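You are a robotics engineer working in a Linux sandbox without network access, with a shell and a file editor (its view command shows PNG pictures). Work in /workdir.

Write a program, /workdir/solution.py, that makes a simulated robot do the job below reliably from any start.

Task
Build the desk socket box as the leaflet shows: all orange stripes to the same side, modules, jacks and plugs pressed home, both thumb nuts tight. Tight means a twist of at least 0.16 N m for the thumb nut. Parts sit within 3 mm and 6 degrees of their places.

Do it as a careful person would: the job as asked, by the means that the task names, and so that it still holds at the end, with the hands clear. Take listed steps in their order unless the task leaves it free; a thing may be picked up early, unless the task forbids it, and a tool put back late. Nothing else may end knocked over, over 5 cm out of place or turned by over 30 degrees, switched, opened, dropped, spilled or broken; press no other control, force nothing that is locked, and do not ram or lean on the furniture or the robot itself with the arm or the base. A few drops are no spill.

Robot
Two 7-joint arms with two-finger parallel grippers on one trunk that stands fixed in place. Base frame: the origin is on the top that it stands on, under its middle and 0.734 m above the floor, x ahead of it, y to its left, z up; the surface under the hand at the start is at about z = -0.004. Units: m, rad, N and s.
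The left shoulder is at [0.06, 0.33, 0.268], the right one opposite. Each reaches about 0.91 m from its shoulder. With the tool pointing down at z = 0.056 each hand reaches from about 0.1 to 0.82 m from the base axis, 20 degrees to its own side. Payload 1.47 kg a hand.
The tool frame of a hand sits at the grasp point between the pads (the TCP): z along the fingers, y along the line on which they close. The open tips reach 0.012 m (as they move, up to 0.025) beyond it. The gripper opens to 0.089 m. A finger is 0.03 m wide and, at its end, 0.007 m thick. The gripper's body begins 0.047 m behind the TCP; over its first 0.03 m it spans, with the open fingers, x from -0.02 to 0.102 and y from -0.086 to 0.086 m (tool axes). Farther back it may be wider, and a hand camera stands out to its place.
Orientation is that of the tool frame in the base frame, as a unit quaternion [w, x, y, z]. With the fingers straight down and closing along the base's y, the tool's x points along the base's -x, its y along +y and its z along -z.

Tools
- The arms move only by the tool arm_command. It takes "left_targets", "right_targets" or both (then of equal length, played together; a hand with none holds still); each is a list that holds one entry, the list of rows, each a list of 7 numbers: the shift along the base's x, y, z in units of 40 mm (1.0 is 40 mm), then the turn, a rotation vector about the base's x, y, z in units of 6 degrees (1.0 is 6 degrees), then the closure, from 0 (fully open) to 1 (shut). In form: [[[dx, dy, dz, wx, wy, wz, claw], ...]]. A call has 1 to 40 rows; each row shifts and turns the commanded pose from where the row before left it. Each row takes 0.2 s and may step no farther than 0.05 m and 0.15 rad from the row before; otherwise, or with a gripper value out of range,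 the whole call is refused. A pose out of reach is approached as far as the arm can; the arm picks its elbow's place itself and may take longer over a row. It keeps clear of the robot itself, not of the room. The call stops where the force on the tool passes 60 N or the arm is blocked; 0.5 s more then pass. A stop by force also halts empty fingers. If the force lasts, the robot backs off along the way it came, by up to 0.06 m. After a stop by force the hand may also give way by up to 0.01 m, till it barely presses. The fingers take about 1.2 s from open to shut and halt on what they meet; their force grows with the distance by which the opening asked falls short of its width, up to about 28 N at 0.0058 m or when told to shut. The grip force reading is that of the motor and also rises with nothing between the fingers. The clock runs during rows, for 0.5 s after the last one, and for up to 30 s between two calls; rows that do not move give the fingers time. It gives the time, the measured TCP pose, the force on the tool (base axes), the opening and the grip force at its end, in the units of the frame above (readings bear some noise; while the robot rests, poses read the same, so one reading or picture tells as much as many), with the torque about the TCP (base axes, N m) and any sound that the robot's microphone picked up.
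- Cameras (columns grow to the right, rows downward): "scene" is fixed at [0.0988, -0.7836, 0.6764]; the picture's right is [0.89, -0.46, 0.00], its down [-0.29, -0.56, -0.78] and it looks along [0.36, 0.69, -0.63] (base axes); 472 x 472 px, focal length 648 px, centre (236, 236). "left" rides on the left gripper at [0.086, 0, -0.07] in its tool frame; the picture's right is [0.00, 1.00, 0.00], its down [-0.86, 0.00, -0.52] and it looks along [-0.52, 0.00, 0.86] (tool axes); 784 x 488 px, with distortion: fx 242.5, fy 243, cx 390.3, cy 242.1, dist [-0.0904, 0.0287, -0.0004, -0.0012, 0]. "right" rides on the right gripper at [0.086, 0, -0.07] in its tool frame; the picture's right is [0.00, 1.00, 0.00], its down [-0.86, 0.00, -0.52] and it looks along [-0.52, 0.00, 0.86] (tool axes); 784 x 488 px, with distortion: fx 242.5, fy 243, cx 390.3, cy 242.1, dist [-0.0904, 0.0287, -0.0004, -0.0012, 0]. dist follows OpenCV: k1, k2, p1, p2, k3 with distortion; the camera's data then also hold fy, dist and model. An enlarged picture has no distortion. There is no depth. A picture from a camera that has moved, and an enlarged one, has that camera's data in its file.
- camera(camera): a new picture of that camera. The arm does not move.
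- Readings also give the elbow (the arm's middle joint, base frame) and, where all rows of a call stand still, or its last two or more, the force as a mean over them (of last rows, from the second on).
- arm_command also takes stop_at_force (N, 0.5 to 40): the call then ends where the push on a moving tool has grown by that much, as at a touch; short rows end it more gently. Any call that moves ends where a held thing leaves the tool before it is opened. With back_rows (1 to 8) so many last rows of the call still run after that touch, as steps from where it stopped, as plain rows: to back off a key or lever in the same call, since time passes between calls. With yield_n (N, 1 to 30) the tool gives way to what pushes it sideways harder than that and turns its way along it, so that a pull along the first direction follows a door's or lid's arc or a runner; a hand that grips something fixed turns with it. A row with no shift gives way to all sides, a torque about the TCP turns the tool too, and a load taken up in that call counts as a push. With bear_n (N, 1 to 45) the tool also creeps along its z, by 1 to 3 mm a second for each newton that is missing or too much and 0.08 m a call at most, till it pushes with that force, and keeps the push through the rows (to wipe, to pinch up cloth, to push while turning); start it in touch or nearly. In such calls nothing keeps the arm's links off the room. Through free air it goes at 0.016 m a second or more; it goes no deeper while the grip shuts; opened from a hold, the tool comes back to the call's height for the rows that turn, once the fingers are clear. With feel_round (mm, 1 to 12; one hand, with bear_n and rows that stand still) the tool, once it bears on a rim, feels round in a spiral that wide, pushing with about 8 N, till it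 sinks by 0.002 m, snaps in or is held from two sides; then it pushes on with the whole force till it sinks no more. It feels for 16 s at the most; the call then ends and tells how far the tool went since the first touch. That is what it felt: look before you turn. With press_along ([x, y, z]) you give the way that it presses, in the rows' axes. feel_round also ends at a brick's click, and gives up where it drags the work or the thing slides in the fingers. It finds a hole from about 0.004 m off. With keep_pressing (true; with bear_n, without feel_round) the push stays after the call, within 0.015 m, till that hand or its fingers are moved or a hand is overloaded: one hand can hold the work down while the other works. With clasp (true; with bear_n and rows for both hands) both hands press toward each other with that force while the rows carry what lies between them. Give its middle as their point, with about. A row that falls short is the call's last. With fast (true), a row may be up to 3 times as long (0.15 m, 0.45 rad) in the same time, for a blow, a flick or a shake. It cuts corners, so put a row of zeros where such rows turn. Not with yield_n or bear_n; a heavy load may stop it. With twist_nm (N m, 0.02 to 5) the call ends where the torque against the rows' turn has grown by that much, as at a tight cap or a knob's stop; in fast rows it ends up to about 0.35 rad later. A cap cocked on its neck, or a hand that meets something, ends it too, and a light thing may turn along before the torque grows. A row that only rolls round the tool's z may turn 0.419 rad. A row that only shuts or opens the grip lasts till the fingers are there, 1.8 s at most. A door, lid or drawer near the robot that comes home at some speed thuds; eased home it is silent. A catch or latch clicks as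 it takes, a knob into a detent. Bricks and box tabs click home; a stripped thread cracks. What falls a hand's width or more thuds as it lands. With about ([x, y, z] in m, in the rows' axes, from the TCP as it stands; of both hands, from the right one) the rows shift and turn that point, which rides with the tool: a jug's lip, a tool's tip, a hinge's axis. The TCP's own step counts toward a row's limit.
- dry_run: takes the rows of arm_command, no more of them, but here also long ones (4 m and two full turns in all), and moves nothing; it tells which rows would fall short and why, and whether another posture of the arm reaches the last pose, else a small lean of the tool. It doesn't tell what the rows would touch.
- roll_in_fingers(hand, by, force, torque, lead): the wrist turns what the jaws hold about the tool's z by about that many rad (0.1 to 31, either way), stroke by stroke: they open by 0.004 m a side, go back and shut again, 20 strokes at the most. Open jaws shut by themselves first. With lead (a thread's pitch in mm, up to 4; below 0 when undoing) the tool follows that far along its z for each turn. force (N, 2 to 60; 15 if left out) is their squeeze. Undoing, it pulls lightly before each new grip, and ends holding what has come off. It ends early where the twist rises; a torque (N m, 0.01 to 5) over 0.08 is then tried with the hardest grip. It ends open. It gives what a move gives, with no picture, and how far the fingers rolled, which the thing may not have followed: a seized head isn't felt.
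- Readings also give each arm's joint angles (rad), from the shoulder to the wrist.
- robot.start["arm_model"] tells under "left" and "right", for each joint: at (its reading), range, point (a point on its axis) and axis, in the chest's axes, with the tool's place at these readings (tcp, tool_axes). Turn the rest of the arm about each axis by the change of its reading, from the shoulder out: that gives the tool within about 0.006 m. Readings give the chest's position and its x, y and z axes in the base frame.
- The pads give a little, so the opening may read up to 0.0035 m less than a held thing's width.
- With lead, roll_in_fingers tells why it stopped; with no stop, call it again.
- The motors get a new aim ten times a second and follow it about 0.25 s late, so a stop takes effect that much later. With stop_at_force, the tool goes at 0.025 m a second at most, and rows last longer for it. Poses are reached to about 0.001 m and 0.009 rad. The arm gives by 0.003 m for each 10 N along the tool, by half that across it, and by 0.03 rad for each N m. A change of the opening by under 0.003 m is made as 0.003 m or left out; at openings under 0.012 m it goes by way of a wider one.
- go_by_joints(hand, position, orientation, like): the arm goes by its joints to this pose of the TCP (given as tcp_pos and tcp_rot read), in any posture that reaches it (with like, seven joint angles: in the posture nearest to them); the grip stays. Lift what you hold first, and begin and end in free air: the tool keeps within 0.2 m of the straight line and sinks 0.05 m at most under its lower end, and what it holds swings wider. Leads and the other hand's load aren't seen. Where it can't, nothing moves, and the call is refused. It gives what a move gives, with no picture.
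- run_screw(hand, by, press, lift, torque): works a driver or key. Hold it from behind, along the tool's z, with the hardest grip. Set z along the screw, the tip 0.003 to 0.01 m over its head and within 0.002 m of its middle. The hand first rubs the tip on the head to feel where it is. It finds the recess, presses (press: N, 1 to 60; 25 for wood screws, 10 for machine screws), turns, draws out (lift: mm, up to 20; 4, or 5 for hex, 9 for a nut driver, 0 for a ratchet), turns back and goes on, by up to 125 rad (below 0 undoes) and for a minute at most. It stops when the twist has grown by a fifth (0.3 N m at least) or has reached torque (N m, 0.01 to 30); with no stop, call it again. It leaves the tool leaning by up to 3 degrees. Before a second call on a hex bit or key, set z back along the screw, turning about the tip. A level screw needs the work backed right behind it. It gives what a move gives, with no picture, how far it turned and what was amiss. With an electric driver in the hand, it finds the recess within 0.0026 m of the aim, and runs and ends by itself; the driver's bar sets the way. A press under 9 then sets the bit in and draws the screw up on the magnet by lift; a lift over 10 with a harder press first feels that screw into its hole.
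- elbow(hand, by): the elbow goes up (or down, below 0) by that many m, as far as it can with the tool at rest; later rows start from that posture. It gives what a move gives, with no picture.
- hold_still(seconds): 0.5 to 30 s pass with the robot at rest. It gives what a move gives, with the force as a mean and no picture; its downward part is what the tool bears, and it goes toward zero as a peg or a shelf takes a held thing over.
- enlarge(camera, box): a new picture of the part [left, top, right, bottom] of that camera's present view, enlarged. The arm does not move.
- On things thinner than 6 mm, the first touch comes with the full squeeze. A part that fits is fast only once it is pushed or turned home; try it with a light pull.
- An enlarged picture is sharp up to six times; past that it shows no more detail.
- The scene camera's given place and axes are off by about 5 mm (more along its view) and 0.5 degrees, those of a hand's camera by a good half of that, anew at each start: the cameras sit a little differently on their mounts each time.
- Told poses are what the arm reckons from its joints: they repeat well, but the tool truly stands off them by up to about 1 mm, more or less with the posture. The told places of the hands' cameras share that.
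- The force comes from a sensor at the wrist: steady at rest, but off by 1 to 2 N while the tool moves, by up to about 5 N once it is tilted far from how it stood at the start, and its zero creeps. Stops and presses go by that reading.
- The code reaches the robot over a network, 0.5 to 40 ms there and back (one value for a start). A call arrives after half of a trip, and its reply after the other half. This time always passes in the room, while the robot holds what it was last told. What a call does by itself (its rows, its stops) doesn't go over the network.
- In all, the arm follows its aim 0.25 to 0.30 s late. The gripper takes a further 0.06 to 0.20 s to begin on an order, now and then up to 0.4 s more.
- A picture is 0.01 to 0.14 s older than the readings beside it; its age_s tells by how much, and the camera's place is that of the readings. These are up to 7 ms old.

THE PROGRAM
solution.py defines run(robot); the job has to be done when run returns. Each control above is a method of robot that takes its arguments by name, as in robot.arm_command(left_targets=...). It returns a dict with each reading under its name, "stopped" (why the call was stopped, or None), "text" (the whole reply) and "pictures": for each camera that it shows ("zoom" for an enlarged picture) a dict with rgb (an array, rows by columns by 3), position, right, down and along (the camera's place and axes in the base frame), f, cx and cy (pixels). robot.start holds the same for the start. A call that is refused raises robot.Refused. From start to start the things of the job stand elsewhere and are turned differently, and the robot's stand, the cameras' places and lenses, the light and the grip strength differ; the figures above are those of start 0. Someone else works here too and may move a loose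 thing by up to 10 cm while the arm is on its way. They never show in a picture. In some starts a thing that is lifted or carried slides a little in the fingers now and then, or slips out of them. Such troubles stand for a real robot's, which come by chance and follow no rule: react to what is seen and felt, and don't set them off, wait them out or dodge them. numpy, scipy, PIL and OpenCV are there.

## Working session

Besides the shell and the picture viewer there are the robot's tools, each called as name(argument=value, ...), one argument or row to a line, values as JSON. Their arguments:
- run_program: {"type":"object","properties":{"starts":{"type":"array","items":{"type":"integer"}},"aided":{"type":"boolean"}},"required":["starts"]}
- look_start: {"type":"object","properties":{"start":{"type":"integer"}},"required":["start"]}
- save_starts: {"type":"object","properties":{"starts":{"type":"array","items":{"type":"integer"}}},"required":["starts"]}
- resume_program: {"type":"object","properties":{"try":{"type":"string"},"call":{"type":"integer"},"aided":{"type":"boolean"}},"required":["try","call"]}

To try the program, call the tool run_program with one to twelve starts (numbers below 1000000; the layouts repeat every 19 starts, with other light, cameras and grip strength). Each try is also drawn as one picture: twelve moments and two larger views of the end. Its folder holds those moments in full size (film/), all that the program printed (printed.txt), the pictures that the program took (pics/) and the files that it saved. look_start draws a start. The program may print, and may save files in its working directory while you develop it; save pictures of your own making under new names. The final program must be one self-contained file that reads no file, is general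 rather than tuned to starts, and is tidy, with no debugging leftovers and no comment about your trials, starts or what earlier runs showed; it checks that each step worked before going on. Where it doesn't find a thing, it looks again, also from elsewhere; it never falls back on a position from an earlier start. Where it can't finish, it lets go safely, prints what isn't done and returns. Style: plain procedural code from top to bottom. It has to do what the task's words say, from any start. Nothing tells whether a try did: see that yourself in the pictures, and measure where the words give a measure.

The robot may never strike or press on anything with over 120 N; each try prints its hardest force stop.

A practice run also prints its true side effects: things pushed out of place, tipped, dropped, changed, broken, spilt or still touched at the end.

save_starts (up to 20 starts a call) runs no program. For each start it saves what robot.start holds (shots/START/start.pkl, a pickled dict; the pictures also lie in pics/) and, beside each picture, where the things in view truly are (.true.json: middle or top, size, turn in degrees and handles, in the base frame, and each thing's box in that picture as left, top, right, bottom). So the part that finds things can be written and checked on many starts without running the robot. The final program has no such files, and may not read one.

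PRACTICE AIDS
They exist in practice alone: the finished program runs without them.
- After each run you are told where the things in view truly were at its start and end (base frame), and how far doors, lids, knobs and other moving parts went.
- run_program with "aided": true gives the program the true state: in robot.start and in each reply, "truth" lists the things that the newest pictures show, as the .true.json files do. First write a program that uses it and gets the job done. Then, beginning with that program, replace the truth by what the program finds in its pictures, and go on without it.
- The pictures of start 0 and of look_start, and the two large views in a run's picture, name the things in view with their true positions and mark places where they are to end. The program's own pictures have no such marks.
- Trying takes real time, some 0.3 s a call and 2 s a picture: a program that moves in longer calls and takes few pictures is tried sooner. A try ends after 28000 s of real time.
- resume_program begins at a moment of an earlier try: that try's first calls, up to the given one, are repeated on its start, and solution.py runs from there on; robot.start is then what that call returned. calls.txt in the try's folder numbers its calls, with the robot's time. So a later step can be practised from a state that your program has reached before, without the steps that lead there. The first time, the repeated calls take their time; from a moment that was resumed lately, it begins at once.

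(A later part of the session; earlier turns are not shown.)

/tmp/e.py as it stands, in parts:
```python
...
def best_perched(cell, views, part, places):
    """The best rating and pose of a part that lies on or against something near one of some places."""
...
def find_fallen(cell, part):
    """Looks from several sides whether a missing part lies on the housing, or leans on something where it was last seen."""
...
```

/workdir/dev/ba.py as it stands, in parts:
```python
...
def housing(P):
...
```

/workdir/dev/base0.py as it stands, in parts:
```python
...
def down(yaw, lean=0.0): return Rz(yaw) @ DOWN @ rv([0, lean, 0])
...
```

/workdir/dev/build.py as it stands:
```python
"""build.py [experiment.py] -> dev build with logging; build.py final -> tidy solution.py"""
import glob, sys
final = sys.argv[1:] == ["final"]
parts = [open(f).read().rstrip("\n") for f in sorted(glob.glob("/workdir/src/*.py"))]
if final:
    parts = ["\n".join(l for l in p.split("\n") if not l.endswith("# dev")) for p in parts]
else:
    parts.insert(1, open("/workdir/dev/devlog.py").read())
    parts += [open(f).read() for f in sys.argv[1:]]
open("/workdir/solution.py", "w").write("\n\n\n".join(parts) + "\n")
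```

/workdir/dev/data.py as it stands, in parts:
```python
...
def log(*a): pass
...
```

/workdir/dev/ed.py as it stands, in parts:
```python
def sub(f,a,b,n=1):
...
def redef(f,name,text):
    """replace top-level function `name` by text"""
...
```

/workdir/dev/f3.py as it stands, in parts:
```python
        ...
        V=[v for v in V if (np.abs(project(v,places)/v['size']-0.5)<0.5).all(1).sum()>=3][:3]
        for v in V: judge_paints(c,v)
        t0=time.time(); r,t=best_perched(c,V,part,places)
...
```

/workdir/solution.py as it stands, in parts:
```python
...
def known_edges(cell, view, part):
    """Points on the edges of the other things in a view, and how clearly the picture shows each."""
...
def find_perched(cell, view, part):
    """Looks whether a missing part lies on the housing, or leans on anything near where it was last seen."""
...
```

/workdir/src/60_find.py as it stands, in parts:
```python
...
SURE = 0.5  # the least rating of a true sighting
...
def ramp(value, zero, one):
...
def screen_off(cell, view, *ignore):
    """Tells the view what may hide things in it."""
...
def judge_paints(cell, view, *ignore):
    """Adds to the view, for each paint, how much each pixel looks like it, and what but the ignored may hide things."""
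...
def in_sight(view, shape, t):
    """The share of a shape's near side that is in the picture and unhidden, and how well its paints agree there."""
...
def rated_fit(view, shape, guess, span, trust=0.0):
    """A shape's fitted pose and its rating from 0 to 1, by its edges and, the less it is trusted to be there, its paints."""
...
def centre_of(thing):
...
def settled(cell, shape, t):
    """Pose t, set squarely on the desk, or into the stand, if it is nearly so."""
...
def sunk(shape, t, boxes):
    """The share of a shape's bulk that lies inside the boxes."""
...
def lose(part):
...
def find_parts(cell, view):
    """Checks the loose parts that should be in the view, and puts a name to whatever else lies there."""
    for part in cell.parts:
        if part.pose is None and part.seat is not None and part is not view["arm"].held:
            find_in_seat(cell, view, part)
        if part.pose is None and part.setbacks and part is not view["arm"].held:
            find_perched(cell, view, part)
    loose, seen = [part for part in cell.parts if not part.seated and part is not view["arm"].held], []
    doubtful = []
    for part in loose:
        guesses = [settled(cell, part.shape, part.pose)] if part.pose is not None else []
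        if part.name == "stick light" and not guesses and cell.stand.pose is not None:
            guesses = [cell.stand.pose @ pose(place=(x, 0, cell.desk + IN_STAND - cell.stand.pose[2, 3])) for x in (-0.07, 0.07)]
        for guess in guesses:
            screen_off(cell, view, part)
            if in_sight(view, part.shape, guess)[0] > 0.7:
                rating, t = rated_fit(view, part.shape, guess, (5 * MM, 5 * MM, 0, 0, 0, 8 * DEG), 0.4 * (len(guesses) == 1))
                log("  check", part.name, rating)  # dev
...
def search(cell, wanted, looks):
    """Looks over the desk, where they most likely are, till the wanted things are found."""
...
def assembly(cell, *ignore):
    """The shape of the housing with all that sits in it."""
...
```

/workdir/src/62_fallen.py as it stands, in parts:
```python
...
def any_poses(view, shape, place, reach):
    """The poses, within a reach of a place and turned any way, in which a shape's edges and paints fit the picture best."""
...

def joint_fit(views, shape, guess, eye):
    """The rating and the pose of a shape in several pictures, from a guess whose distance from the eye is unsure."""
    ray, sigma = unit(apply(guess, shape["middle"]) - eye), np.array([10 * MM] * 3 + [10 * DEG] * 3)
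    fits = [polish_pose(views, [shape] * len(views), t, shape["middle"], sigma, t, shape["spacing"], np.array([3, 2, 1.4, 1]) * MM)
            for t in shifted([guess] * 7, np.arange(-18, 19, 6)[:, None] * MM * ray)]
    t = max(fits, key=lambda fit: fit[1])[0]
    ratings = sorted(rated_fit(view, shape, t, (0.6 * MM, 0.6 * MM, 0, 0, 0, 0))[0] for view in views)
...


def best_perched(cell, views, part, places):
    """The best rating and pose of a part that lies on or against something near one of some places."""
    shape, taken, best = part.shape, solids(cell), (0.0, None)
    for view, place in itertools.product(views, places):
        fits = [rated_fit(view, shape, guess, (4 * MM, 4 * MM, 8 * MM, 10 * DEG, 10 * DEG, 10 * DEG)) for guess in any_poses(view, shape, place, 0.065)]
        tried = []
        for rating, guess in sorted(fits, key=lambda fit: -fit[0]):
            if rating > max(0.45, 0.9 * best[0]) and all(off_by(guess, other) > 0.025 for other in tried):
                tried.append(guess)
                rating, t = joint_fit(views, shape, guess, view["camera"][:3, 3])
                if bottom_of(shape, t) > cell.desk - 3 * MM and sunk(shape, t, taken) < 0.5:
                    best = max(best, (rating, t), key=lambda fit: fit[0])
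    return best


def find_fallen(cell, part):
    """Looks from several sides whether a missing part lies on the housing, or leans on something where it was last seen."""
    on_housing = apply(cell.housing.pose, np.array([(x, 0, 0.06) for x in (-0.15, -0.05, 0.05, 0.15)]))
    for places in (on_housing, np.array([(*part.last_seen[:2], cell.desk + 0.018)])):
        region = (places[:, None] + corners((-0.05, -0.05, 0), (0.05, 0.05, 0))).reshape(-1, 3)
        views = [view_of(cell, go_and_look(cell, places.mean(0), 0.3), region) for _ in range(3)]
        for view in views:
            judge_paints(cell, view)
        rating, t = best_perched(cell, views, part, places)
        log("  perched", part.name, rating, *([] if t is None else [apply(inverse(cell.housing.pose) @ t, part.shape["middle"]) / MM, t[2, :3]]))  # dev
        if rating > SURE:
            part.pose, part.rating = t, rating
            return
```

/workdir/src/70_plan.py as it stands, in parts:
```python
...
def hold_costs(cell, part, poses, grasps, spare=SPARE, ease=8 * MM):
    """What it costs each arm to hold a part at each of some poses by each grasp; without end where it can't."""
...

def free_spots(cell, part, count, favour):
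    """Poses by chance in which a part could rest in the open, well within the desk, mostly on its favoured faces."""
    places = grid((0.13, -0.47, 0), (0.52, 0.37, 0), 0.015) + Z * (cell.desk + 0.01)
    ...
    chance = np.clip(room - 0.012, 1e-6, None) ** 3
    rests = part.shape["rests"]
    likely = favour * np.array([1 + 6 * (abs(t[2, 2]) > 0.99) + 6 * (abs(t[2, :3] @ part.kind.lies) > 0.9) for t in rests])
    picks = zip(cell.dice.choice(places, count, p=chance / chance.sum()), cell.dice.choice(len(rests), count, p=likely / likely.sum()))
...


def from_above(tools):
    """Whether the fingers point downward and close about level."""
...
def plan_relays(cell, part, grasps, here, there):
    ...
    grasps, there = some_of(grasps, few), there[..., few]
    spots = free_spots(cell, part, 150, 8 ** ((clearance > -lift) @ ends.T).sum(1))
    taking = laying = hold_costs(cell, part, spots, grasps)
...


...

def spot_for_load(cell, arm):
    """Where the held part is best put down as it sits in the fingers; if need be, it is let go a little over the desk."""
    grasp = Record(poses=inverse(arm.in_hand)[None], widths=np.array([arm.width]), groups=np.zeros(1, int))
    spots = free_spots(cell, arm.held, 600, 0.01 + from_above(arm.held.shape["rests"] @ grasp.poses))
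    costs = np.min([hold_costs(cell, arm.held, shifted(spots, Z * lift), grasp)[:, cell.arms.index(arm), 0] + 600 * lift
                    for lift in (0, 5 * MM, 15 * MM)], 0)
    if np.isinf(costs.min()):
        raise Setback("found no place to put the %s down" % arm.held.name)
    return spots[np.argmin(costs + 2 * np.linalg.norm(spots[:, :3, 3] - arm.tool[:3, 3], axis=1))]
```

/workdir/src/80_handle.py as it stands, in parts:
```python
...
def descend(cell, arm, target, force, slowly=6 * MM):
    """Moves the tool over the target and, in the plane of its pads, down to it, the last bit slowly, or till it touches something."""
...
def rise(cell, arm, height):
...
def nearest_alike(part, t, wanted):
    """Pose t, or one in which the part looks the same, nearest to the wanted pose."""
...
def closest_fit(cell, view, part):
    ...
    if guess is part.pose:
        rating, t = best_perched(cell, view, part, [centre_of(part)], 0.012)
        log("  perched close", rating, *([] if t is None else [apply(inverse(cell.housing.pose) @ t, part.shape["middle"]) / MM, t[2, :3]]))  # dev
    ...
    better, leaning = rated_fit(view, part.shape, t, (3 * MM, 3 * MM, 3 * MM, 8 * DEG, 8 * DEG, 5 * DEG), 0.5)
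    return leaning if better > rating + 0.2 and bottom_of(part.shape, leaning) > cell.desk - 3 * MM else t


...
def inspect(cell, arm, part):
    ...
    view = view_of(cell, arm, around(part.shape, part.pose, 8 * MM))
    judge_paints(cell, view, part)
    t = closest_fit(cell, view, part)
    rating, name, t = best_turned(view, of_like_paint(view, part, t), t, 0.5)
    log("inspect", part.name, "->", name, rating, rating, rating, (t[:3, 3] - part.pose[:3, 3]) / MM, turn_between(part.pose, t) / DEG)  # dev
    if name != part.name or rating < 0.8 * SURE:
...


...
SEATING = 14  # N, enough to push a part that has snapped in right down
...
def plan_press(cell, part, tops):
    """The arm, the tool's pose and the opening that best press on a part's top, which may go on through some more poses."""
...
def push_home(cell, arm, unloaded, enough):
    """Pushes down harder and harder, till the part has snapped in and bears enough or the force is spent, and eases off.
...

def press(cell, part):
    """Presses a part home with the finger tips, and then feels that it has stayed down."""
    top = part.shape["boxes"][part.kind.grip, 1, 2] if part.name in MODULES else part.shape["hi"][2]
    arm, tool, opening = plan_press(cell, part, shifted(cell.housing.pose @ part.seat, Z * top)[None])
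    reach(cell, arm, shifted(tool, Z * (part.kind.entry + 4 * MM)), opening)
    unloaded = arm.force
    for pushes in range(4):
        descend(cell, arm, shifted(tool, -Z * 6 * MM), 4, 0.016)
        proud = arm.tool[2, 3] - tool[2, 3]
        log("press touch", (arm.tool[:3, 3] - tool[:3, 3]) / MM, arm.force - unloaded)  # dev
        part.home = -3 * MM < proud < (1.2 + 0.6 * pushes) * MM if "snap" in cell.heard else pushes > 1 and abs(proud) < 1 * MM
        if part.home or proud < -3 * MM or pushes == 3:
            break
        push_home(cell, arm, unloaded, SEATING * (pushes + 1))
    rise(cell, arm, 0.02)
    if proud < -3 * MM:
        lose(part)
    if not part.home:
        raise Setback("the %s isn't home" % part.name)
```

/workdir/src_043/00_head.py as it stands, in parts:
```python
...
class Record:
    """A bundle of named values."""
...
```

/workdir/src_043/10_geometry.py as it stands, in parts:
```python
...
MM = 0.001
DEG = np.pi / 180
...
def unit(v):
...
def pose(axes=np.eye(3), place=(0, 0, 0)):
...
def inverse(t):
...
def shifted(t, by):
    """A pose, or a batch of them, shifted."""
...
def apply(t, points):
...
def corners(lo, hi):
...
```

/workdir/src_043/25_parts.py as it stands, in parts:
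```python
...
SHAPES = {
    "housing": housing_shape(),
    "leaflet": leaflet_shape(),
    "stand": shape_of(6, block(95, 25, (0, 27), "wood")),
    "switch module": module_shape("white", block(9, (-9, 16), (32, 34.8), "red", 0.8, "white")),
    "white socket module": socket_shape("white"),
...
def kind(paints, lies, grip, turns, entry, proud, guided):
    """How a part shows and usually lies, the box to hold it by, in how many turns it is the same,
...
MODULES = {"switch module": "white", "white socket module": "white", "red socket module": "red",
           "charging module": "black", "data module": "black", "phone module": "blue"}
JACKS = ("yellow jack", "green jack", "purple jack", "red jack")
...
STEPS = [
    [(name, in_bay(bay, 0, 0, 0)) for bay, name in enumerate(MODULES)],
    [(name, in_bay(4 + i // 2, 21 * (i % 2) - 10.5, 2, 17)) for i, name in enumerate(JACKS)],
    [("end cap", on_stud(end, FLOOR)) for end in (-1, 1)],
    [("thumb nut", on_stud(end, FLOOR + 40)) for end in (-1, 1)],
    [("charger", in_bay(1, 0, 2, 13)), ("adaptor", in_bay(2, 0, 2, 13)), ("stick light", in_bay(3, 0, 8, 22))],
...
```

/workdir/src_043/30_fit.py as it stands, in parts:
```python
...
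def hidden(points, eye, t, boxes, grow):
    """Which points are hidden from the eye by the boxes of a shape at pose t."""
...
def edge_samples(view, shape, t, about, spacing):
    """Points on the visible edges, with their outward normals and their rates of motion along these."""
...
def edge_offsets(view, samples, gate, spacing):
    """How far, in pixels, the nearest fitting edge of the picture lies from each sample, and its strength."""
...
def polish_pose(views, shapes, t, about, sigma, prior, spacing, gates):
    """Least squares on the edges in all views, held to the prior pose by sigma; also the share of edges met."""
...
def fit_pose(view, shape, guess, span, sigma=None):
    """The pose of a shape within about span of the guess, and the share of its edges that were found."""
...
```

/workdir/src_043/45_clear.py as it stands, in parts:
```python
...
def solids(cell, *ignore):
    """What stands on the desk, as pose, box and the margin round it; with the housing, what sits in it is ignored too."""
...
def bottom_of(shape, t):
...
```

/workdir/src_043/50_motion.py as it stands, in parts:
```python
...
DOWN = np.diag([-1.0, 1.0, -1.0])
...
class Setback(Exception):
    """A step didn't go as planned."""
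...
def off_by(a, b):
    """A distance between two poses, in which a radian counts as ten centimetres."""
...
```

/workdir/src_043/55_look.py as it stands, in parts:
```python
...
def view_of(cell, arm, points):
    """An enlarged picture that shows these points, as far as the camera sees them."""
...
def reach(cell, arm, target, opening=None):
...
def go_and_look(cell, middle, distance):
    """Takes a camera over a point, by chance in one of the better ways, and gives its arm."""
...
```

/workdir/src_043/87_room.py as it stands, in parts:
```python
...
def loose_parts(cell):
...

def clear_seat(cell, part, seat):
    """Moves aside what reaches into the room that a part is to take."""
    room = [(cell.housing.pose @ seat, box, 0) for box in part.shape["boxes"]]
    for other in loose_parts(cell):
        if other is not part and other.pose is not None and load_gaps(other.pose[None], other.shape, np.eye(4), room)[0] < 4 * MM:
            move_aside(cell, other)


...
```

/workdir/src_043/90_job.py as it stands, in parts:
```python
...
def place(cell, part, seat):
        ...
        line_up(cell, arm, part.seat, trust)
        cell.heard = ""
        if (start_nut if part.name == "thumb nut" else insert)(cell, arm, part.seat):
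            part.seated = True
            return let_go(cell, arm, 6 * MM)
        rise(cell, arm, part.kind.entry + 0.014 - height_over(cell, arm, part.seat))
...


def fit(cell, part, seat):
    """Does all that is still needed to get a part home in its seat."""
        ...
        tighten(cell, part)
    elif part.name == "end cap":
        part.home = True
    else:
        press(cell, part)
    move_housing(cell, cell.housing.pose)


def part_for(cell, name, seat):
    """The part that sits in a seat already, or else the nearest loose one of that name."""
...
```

```bash
cd /workdir && cat > /tmp/e1.py <<'EOF'
exec(open('/workdir/dev/ed.py').read())
sub('60', '''        if part.pose is None and part.setbacks and part is not view["arm"].held:
            find_perched(cell, view, part)
''', '')
sub('60', '''    loose, seen = [part for part in cell.parts if not part.seated and part is not view["arm"].held], []
    doubtful = []
''', '''    loose, seen, doubtful = [part for part in cell.parts if not part.seated and part is not view["arm"].held], [], []
''')

redef('62', 'joint_fit', '''def known_edges(cell, view):
    """Points on the edges of the known things in a view, and how clearly the picture shows each."""
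    points, shown = [], []
    for thing in [cell.housing] + loose_parts(cell):
        shape = assembly(cell) if thing is cell.housing else thing.shape
        screen_off(cell, view, thing)
        t = fit_pose(view, shape, thing.pose, (3 * MM, 3 * MM, 1 * MM, 0, 0, 1 * DEG))[0]
        samples = edge_samples(view, shape, t, t[:3, 3], 2.5 * MM)
        if len(samples["points"]):
            offset, strength = edge_offsets(view, samples, 0.5 * MM, 2.5 * MM)
            points += list(samples["points"])
            shown += list(ramp(strength, 0.08, 0.3) * (np.abs(offset) < np.maximum(1.2, 0.4 * MM * samples["scale"])))
    screen_off(cell, view)
    return np.reshape(points, (-1, 3)), np.array(shown)


def opacity(view, shape, t):
    """How surely a shape at pose t hides the known edges behind it; from 0 to 1."""
    points, shown = view["known"]
    behind = hidden(points, view["camera"][:3, 3], t, shape["boxes"], -1 * MM)
    return ramp(shown[behind].sum() / (behind.sum() + 4), 0.8, 0.35)


def joint_fit(views, shape, guess, eye):
    """The rating and the pose of a shape in several pictures, from a guess whose distance from the eye is unsure."""
    ray, sigma = unit(apply(guess, shape["middle"]) - eye), np.array([10 * MM] * 3 + [10 * DEG] * 3)
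    fits = [polish_pose(views, [shape] * len(views), t, shape["middle"], sigma, t, shape["spacing"], np.array([3, 2, 1.4, 1]) * MM)
            for t in shifted([guess] * 7, np.arange(-18, 19, 6)[:, None] * MM * ray)]
    t = max(fits, key=lambda fit: fit[1])[0]
    ratings = sorted(rated_fit(view, shape, t, (0.6 * MM, 0.6 * MM, 0, 0, 0, 0))[0] * opacity(view, shape, t) for view in views)
    return np.sqrt(ratings[-2] * np.mean(ratings)), t
''')

redef('62', 'best_perched', '''def best_perched(cell, views, part, places):
    """The best rating and pose of a part that lies on or against something near one of some places."""
    shape, taken, best = part.shape, solids(cell), (0.0, None)
    deepest = 0.5 if part.name in (*MODULES, *JACKS) else 0.15
    for view, place in itertools.product(views, places):
        fits = [rated_fit(view, shape, guess, (4 * MM, 4 * MM, 8 * MM, 10 * DEG, 10 * DEG, 10 * DEG)) for guess in any_poses(view, shape, place, 0.065)]
        tried = []
        for rating, guess in sorted([(rating * opacity(view, shape, t), t) for rating, t in fits], key=lambda fit: -fit[0]):
            if rating > max(0.45, 0.9 * best[0]) and all(off_by(nearest_alike(part, guess, other), other) > 0.025 for other in tried):
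                tried.append(guess)
                rating, t = joint_fit(views, shape, guess, view["camera"][:3, 3])
                if bottom_of(shape, t) > cell.desk - 3 * MM and sunk(shape, t, taken) < deepest:
                    best = max(best, (rating, t), key=lambda fit: fit[0])
        if best[0] > 0.8:
            break
    return best
''')

redef('62', 'find_fallen', '''def find_fallen(cell, part):
    """Looks from three sides whether a missing part lies on the housing, or leans on something where it was last seen."""
    on_housing = apply(cell.housing.pose, np.array([(x, 0, 0.06) for x in (-0.15, -0.05, 0.05, 0.15)]))
    for places in (on_housing, np.array([(*part.last_seen[:2], cell.desk + 0.018)])):
        views = []
        for aside in np.array([(-0.04, 0.12, 0), (0.08, 0, 0), (-0.04, -0.12, 0)]) @ cell.housing.pose[:3, :3].T:
            arm = go_and_look(cell, places.mean(0) + aside, 0.3)
            views.append(view_of(cell, arm, (places[:, None] + corners((-0.05, -0.05, 0), (0.05, 0.05, 0))).reshape(-1, 3)))
            judge_paints(cell, views[-1])
            views[-1]["known"] = known_edges(cell, views[-1])
        rating, t = best_perched(cell, views, part, places)
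        log("  perched", part.name, rating, *([] if t is None else [apply(inverse(cell.housing.pose) @ t, part.shape["middle"]) / MM, t[2, :3]]))  # dev
        if rating > SURE:
            part.pose, part.rating = t, rating
            return
''')

sub('70', '''def free_spots(cell, part, count, favour):
    """Poses by chance in which a part could rest in the open, well within the desk, mostly on its favoured faces."""''',
'''def free_spots(cell, part, count, rests, favour):
    """Poses by chance in which a part could rest in the open, well within the desk, mostly on its favoured faces."""''')
sub('70', '''    rests = part.shape["rests"]
    likely''', '''    likely''')
sub('70', 'free_spots(cell, part, 150, 8 **', 'free_spots(cell, part, 150, part.shape["rests"], 8 **')
redef('70', 'spot_for_load', '''def spot_for_load(cell, arm):
    """Where the held part is best put down as it sits in the fingers; if need be, aslant or from a little over the desk."""
    part, aslant = arm.held, pose(DOWN) @ arm.in_hand
    grasp = Record(poses=inverse(arm.in_hand)[None], widths=np.array([arm.width]), groups=np.zeros(1, int))
    for rests in (part.shape["rests"], [shifted(aslant, -Z * bottom_of(part.shape, aslant))]):
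        spots = free_spots(cell, part, 600, rests, 0.01 + from_above(rests @ grasp.poses))
        costs = np.min([hold_costs(cell, part, shifted(spots, Z * lift), grasp)[:, cell.arms.index(arm), 0] + 600 * lift
                        for lift in (0, 5 * MM, 15 * MM)], 0)
        if np.isfinite(costs.min()):
            return spots[np.argmin(costs + 2 * np.linalg.norm(spots[:, :3, 3] - arm.tool[:3, 3], axis=1))]
    raise Setback("found no place to put the %s down" % part.name)
''')
EOF
python3 /tmp/e1.py; cat dev/ed.py; cat dev/data.py | head -60; diff src_043/60_find.py src/60_find.py; diff src_043/80_handle.py src/80_handle.py
```

```text
def sub(f,a,b,n=1):
    f=f if '/' in f else [x for x in __import__('glob').glob('/workdir/src/%s*.py'%f)][0]
    s=open(f).read(); assert s.count(a)>=1,(f,a); open(f,'w').write(s.replace(a,b) if n==0 else s.replace(a,b,n))
def redef(f,name,text):
    """replace top-level function `name` by text"""
    import re
    f=f if '/' in f else [x for x in __import__('glob').glob('/workdir/src/%s*.py'%f)][0]
    s=open(f).read(); m=re.search(r'^def %s\(.*?(?=^\S|\Z)'%name,s,re.S|re.M); assert m,(f,name)
    open(f,'w').write(s[:m.start()]+(text.strip('\n')+'\n\n\n' if text.strip() else '')+s[m.end():])
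import sys; sys.path.insert(0,'/workdir/dev')
import lib, pickle, time, glob, os; lib.load(ns=globals())
np.set_printoptions(suppress=True,precision=3,linewidth=200)
def log(*a): pass
def metas(run):
    out=[]
    with open(run+'/views.pkl','rb') as f:
        while True:
            try: out.append(pickle.load(f))
            except EOFError: return out
def get_view(run,n,M=None):
    m=(M or metas(run))[n-1]; v=make_view(dict(m['picture'],rgb=cv2.imread('%s/z/%03d.jpg'%(run,n))[...,::-1]),m['camera'])
    v.update(tool=m['tool'],meta=m); set_screens(v,[(m['tool'],b) for b in hand_screens(m['width'])]); return v
def image(v,gain=None):
    im=v['levels'][0][...,::-1]; return np.clip(im*(gain or 125/np.median(im)),0,255).astype(np.uint8).copy()
def draw(view,shape,t,im=None,col=(0,255,0),r=3):
    if im is None: im=image(view)
    for p in edge_samples(view,shape,t,t[:3,3],shape['spacing']/2)['pixels']: cv2.circle(im,tuple(np.rint(p*4).astype(int)),r,col,-1,cv2.LINE_AA,2)
    return im
def sheet(ims,n,k=1,out='/workdir/v/a.png'):
    ims=[cv2.resize(i,None,fx=k,fy=k,interpolation=cv2.INTER_AREA) for i in ims]
    while len(ims)%n: ims.append(ims[0]*0)
    cv2.imwrite(out,np.vstack([np.hstack(ims[i:i+n]) for i in range(0,len(ims),n)]))
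def offline_cell(start):
    st=pickle.load(open(f'/workdir/shots/{start%19}/start.pkl','rb')); c=new_cell(Record(start=st))
    for a in c.arms: a.q=np.array([-1.08,-0.474,0,2.284,0,1.332,0]); a.tool=tools_at(a,a.q[None])[0]
    return c
def attach(c,v):
    m=v['meta']; a=[a for a in c.arms if a.hand==m['hand']][0]
    for o in c.arms: o.q=np.array([-1.08,-0.474,0,2.284,0,1.332,0]); o.tool=tools_at(o,o.q[None])[0]
    a.q=m['q']; a.tool=m['tool']; a.width=m['width']; v.update(arm=a,width=m['width']); return v
def state(path):
    """offline cell from a saved state"""
    d=pickle.load(open(path,'rb')); c=offline_cell(0); c.desk=d['desk']; c.dice=d['dice']; vars(c).update(d['extra'])
    for o,v in zip(c.things+c.arms,d['things']+d['arms']):
        vars(o).update({k:c.things[x[1]] if isinstance(x,tuple) and x[:1]==('thing',) else x for k,x in v.items() if k not in ('margin','balls')})
    return c
def state_at(run,t):
    fs=sorted(glob.glob('/workdir/runs/%s/state/*.pkl'%run)); ts=[pickle.load(open(f,'rb'))['t'] for f in fs]
    return state(fs[int(np.argmin(np.abs(np.array(ts)-t)))])
259,275d258
< def find_on_top(cell, view, part):
<     """Looks whether a missing part lies on the housing, on a cap or on a module."""
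<     paint, eye, taken = part.kind.paints[0], view["camera"][:3, 3], solids(cell)
<     built = [(cell.housing.pose, box, 0) for box in assembly(cell)["boxes"]]
<     screen_off(cell, view)
<     for pixel, ground in itertools.product(spots_of(cell, view, ~open_desk(cell, view), paint), cell.desk + np.array([DECK, DECK + 8]) * MM):
<         point = onto_level(view, pixel[None], ground)
<         known = any(hidden(2 * point - eye, eye, other.pose, other.shape["boxes"], 0)[0] for other in seated_parts(cell) if other.kind.paints[0] == paint)
<         if not known and room_at(point, built)[0] < 0.01:
<             for guess in rough_poses(view, part.shape, part.shape["rests"], pixel, ground):
<                 rating, t = rated_fit(view, part.shape, guess, (5 * MM, 5 * MM, 0, 0, 0, 10 * DEG))
<                 borne = room_at(apply(t, part.shape["middle"][None]) * (1, 1, 0) + Z * ground, built)[0] < 3 * MM
<                 log("  on top", part.name, ground, rating, borne)  # dev
<                 if rating > max(SURE, part.rating) and borne and sunk(part.shape, t, taken) < 0.05:
<                     part.pose, part.rating = t, rating
< 
< 
281,284c264
<         if part.pose is None and part.setbacks and part is not view["arm"].held:
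<             find_on_top(cell, view, part)
<     loose, seen = [part for part in cell.parts if not part.seated and part is not view["arm"].held], []
<     doubtful = []
---
>     loose, seen, doubtful = [part for part in cell.parts if not part.seated and part is not view["arm"].held], [], []
8,10c8,11
<     """Moves the tool over the target and down to it, the last bit slowly, or till it touches something."""
<     over = shifted(target, Z * max(arm.tool[2, 3] - target[2, 3] - 2 * MM, 0))
<     near = shifted(target, Z * min(slowly, over[2, 3] - target[2, 3]))
---
>     """Moves the tool over the target and, in the plane of its pads, down to it, the last bit slowly, or till it touches something."""
>     up = (Z - target[2, 1] * target[:3, 1]) / (1 - target[2, 1] ** 2)
>     over = shifted(target, up * max(arm.tool[2, 3] - target[2, 3] - 2 * MM, 0))
>     near = shifted(target, up * min(slowly, over[2, 3] - target[2, 3]))
26c27,33
<     t = rated_fit(view, part.shape, settled(cell, part.shape, part.pose), (3 * MM, 3 * MM, 1 * MM, 0, 0, 5 * DEG))[1]
---
>     guess = settled(cell, part.shape, part.pose)
>     if guess is part.pose:
>         rating, t = best_perched(cell, view, part, [centre_of(part)], 0.012)
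>         log("  perched close", rating, *([] if t is None else [apply(inverse(cell.housing.pose) @ t, part.shape["middle"]) / MM, t[2, :3]]))  # dev
>         if rating > SURE + 0.1:
>             return settled(cell, part.shape, t)
>     t = rated_fit(view, part.shape, guess, (3 * MM, 3 * MM, 1 * MM, 0, 0, 5 * DEG))[1]
```

```bash
cd /workdir && cat > /tmp/e2.py <<'EOF'
exec(open('/workdir/dev/ed.py').read())
sub('80', '''    if guess is part.pose:
        rating, t = best_perched(cell, view, part, [centre_of(part)], 0.012)
        log("  perched close", rating, *([] if t is None else [apply(inverse(cell.housing.pose) @ t, part.shape["middle"]) / MM, t[2, :3]]))  # dev
        if rating > SURE + 0.1:
            return settled(cell, part.shape, t)
''', '')
sub('80', 'better > rating + 0.2 and bottom_of', 'better > rating + 0.2 * (guess is not part.pose) and bottom_of')
sub('80', '''    judge_paints(cell, view, part)
    t = closest_fit''', '''    judge_paints(cell, view, part)
    if part.setbacks and in_sight(view, part.shape, part.pose)[0] < 0.6:  # it is hidden from here, so the last pictures have to do
        return
    t = closest_fit''')

redef('80', 'press', '''def press(cell, part):
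    """Presses a part home with the finger tips, and then feels that it has stayed down. An end cap is only felt, beside its stud."""
    is_cap = part.name == "end cap"
    top = part.shape["boxes"][part.kind.grip, 1, 2] if part.name in MODULES else part.shape["hi"][2]
    arm, tool, opening = plan_press(cell, part, (cell.housing.pose @ part.seat @ pose(place=(0.014 * is_cap, 0, top)))[None])
    reach(cell, arm, shifted(tool, Z * (part.kind.entry + (20 if part.setbacks else 4) * MM)), opening)
    unloaded = arm.force
    for pushes in range(4):
        descend(cell, arm, shifted(tool, -Z * 6 * MM), 4, 0.016)
        proud = arm.tool[2, 3] - tool[2, 3]
        log("press touch", (arm.tool[:3, 3] - tool[:3, 3]) / MM, arm.force - unloaded)  # dev
        astray = not -3 * MM < proud < (part.kind.guided + 1 * MM if pushes or is_cap else part.kind.entry - 1 * MM)
        is_down = proud < (1.2 + 0.6 * pushes) * MM if "snap" in cell.heard else pushes > 1 and proud < 1.3 * MM
        part.home = not astray and (is_down or is_cap)
        if part.home or astray or pushes == 3:
            break
        push_home(cell, arm, unloaded, SEATING * (pushes + 1))
    rise(cell, arm, 0.02)
    if astray:
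        lose(part)
        part.seat, cell.housing.rating = None, SURE
    if not part.home:
        raise Setback("the %s isn't home" % part.name)
''')

sub('90', '''        cell.heard = ""
''', '')
sub('90', '''            part.seated = True
            return let_go''', '''            part.seated, part.home = True, part.name == "end cap"
            return let_go''')
sub('90', '''    clear_seat(cell, part, seat)
    search(cell, [part], 6)
    if part.pose is None:
        raise Setback("can't find the %s" % part.name)
''', '''    namesakes = [other for other in cell.parts if other.name == part.name]
    search(cell, namesakes, 6)
    for other in namesakes:
        if other.pose is None:
            find_fallen(cell, other)
    clear_seat(cell, part, seat)
    if part.pose is None:
        raise Setback("can't find the %s" % part.name)
    cell.heard = ""
''')
sub('90', '''    elif part.name == "end cap":
        part.home = True
    else:
        press''', '''    elif not part.home:
        press''')
sub('62', '''    on_housing = apply(cell.housing.pose, np.array([(x, 0, 0.06) for x in (-0.15, -0.05, 0.05, 0.15)]))
    for places in (on_housing, np.array([(*part.last_seen[:2], cell.desk + 0.018)])):
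''', '''    regions = [apply(cell.housing.pose, np.array([(x, 0, 0.06) for x in (-0.15, -0.05, 0.05, 0.15)]))]
    if part.last_seen is not None:
        regions.append(np.array([(*part.last_seen[:2], cell.desk + 0.018)]))
    for places in regions:
''')
EOF
python3 /tmp/e2.py; sed -i 's/for v in V: judge_paints(c,v)/for v in V: judge_paints(c,v); v["known"]=known_edges(c,v)/' dev/f3.py; python3 dev/build.py dev/e_drop.py; python3 dev/lint.py; (timeout 560 python3 dev/f3.py a 95 97 > /tmp/f3a.txt 2>&1 &  timeout 560 python3 dev/f3.py b 96 98 > /tmp/f3b.txt 2>&1; wait); cat /tmp/f3a.txt /tmp/f3b.txt
```

```text
undefined set()
unused {'on_stud', 'jack_shape'}
95  263.9 switch module 2 base 0.00 cpu 3 rating 0.90 [-117.    4.   60.] [-0.43 -0.44  0.79]
95  355.7 white socket module 2 base 0.02 cpu 6 rating 0.84 [-75.   1.  62.] [ 0.44 -0.44  0.78]
95  508.2 red socket module 2 base 0.02 cpu 5 rating 0.92 [-24.   3.  61.] [0.11 0.22 0.97]
97  162.0 white socket module 3 base 0.12 cpu 32 rating 0.00
97  320.1 red socket module 2 base 0.02 cpu 6 rating 0.84 [-23.  -0.  49.] [0.54 0.   0.84]
97  632.1 yellow jack 2 base 0.00 cpu 109 rating 0.67 [61. -8. 64.] [ 0.22 -0.03  0.98]
97  758.4 green jack 2 base 0.00 cpu 38 rating 0.87 [113.  -6.  71.] [-0.99  0.01  0.16]
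97 1066.8 red jack 3 base 0.19 cpu 125 rating 0.65 [-38.  13.  48.] [ 0.21  0.01 -0.98]
97 1610.8 end cap 3 base 0.25 cpu 24 rating 0.19 [222.  36.  45.] [-0.63 -0.77  0.08]
97 1672.8 thumb nut 2 base 0.02 cpu 100 rating 0.00
96  142.3 white socket module 3 base 0.29 cpu 28 rating 0.79 [-72.   0.  61.] [0.46 0.5  0.74]
96  315.0 data module 2 base 0.02 cpu 7 rating 0.81 [78.  4. 62.] [-0.06 -0.04  1.  ]
96  573.6 green jack 3 base 0.37 cpu 169 rating 0.75 [111.   5.  63.] [-0.54  0.68  0.49]
96  976.4 end cap 3 base 0.22 cpu 26 rating 0.51 [-195.  -12.   62.] [ 0.53  0.85 -0.01]
96 1411.1 thumb nut 2 base 0.00 cpu 56 rating 0.90 [156.  -1.  62.] [-0.02  0.02  1.  ]
96 1747.8 charger 2 base 0.00 cpu 21 rating 0.52 [-80.   2.  65.] [-0.27  0.22 -0.94]
96 1926.6 adaptor 3 base 0.07 cpu 27 rating 0.20 [25.  7. 68.] [ 1.   -0.01  0.01]
98  302.2 white socket module 3 base 0.12 cpu 5 rating 0.81 [-67.  -2.  60.] [-0.39  0.4   0.83]
98  446.7 charging module 2 base 0.02 cpu 20 rating 0.79 [23.  3. 56.] [-0.   -0.32  0.95]
98  744.1 green jack 2 base 0.00 cpu 91 rating 0.00
98 1337.5 thumb nut 2 base 0.00 cpu 3 rating 0.92 [-170.   11.   49.] [ 0.53 -0.64 -0.55]
98 1907.7 charger 2 base 0.02 cpu 13 rating 0.00
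```

```bash
cd /workdir && python3 -c "
import cv2,numpy as np
a=cv2.imread('v/a.png');b=cv2.imread('v/b.png');cv2.imwrite('v/c.png',np.vstack([a,b]))"
```

```text
(no output)
```

View /workdir/v/c.png

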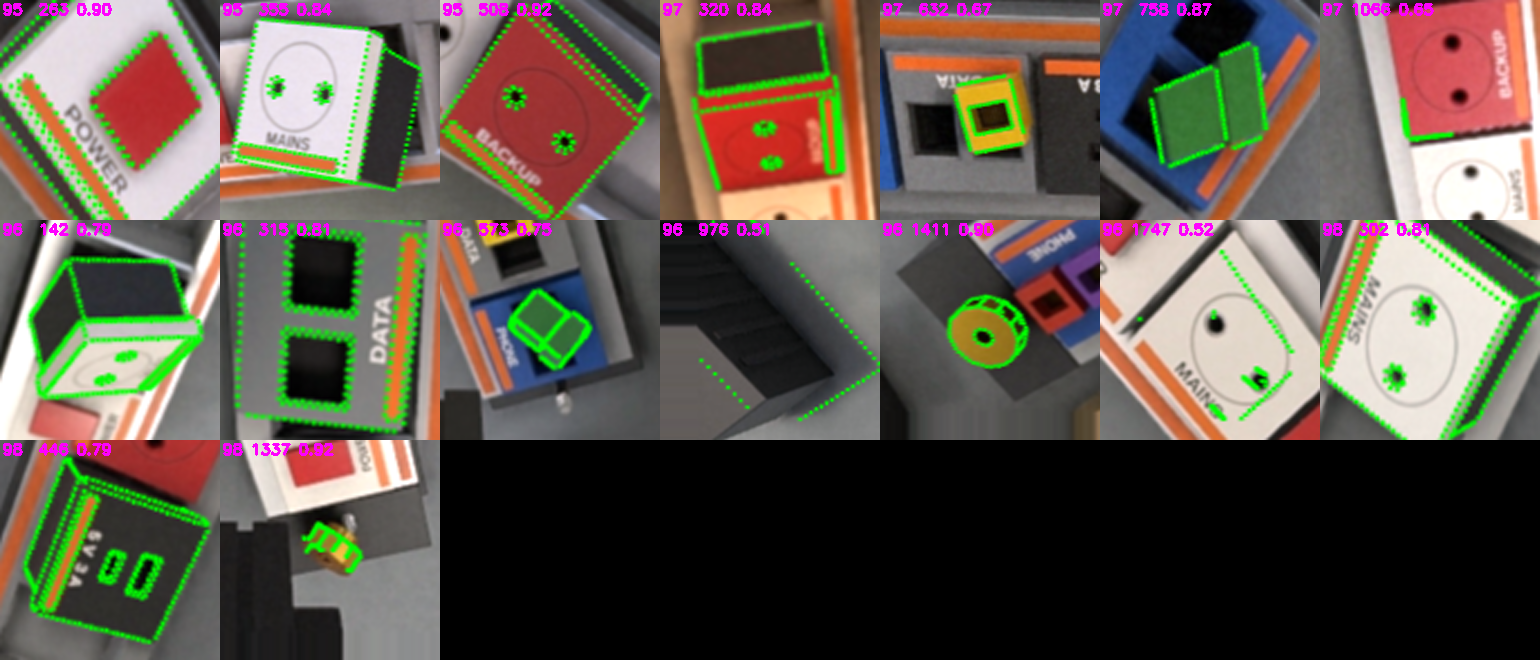

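```bash
cd /workdir && cat > /tmp/e3.py <<'EOF'
exec(open('/workdir/dev/ed.py').read())
sub('62', '''    deepest = 0.5 if part.name in (*MODULES, *JACKS) else 0.15
''', '''    empty = [(name, seat) for name, seat in STEPS[0] + STEPS[1] if not part_for(cell, name, seat).seated]
    holes = [(cell.housing.pose @ seat, SHAPES[name]["boxes"][0], 4 * MM) for name, seat in empty]
''')
sub('62', 'sunk(shape, t, taken) < deepest', 'sunk(shape, t, taken) < 0.12 + sunk(shape, t, holes)')
sub('62', 'if rating > SURE:', 'if rating > SURE + 0.1:')
EOF
python3 /tmp/e3.py; grep -n "def room_at" -A8 src/45_clear.py; grep -n "def gaps" -A16 src/45_clear.py; python3 dev/build.py dev/e_drop.py; python3 dev/lint.py
```

```text
114:def room_at(points, boxes, most=0.02):
115-    return ball_gaps(points.T[..., None], np.zeros(1), boxes, most)
116-
117-
118-def spread_over(poses, points):
119-    return points @ poses[:, :3, :3].transpose(0, 2, 1) + poses[:, None, :3, 3]
120-
121-
122-def hand_gaps(tools, opening, boxes, most=0.02):
93:def gaps(tools, middles, radii, boxes, most=0.02):
94-    """For a body of balls at each of a batch of poses, the least gap to the boxes, up to the most that matters."""
95-    balls = (tools[:, :3].transpose(1, 0, 2).reshape(-1, 4) @ np.vstack([middles.T, np.ones(len(middles))])).astype(np.float32)
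96-    return ball_gaps(balls.reshape(3, len(tools), len(middles)), np.broadcast_to(radii, len(middles)).astype(np.float32), boxes, most)
97-
98-
99-def ball_gaps(balls, radii, boxes, most):
100-    least = np.full(balls.shape[1], most)
101-    lo, hi = (balls - radii).min(2), (balls + radii).max(2)
102-    for t, box, margin in boxes:
103-        middle, half = apply(t, (box[0] + box[1]) / 2)[:, None], (box[1] - box[0])[:, None] / 2
104-        extent = np.abs(t[:3, :3]) @ half + margin + most
105-        near = ((lo < middle + extent) & (hi > middle - extent)).all(0)
106-        if near.any():
107-            local = t[:3, :3].T.astype(np.float32) @ (balls[:, near].reshape(3, -1) - middle.astype(np.float32))
108-            out = np.abs(local) - half.astype(np.float32)
109-            gap = np.sqrt((np.maximum(out, 0) ** 2).sum(0)) + np.minimum(out.max(0), 0)
undefined set()
unused {'on_stud', 'jack_shape'}
```

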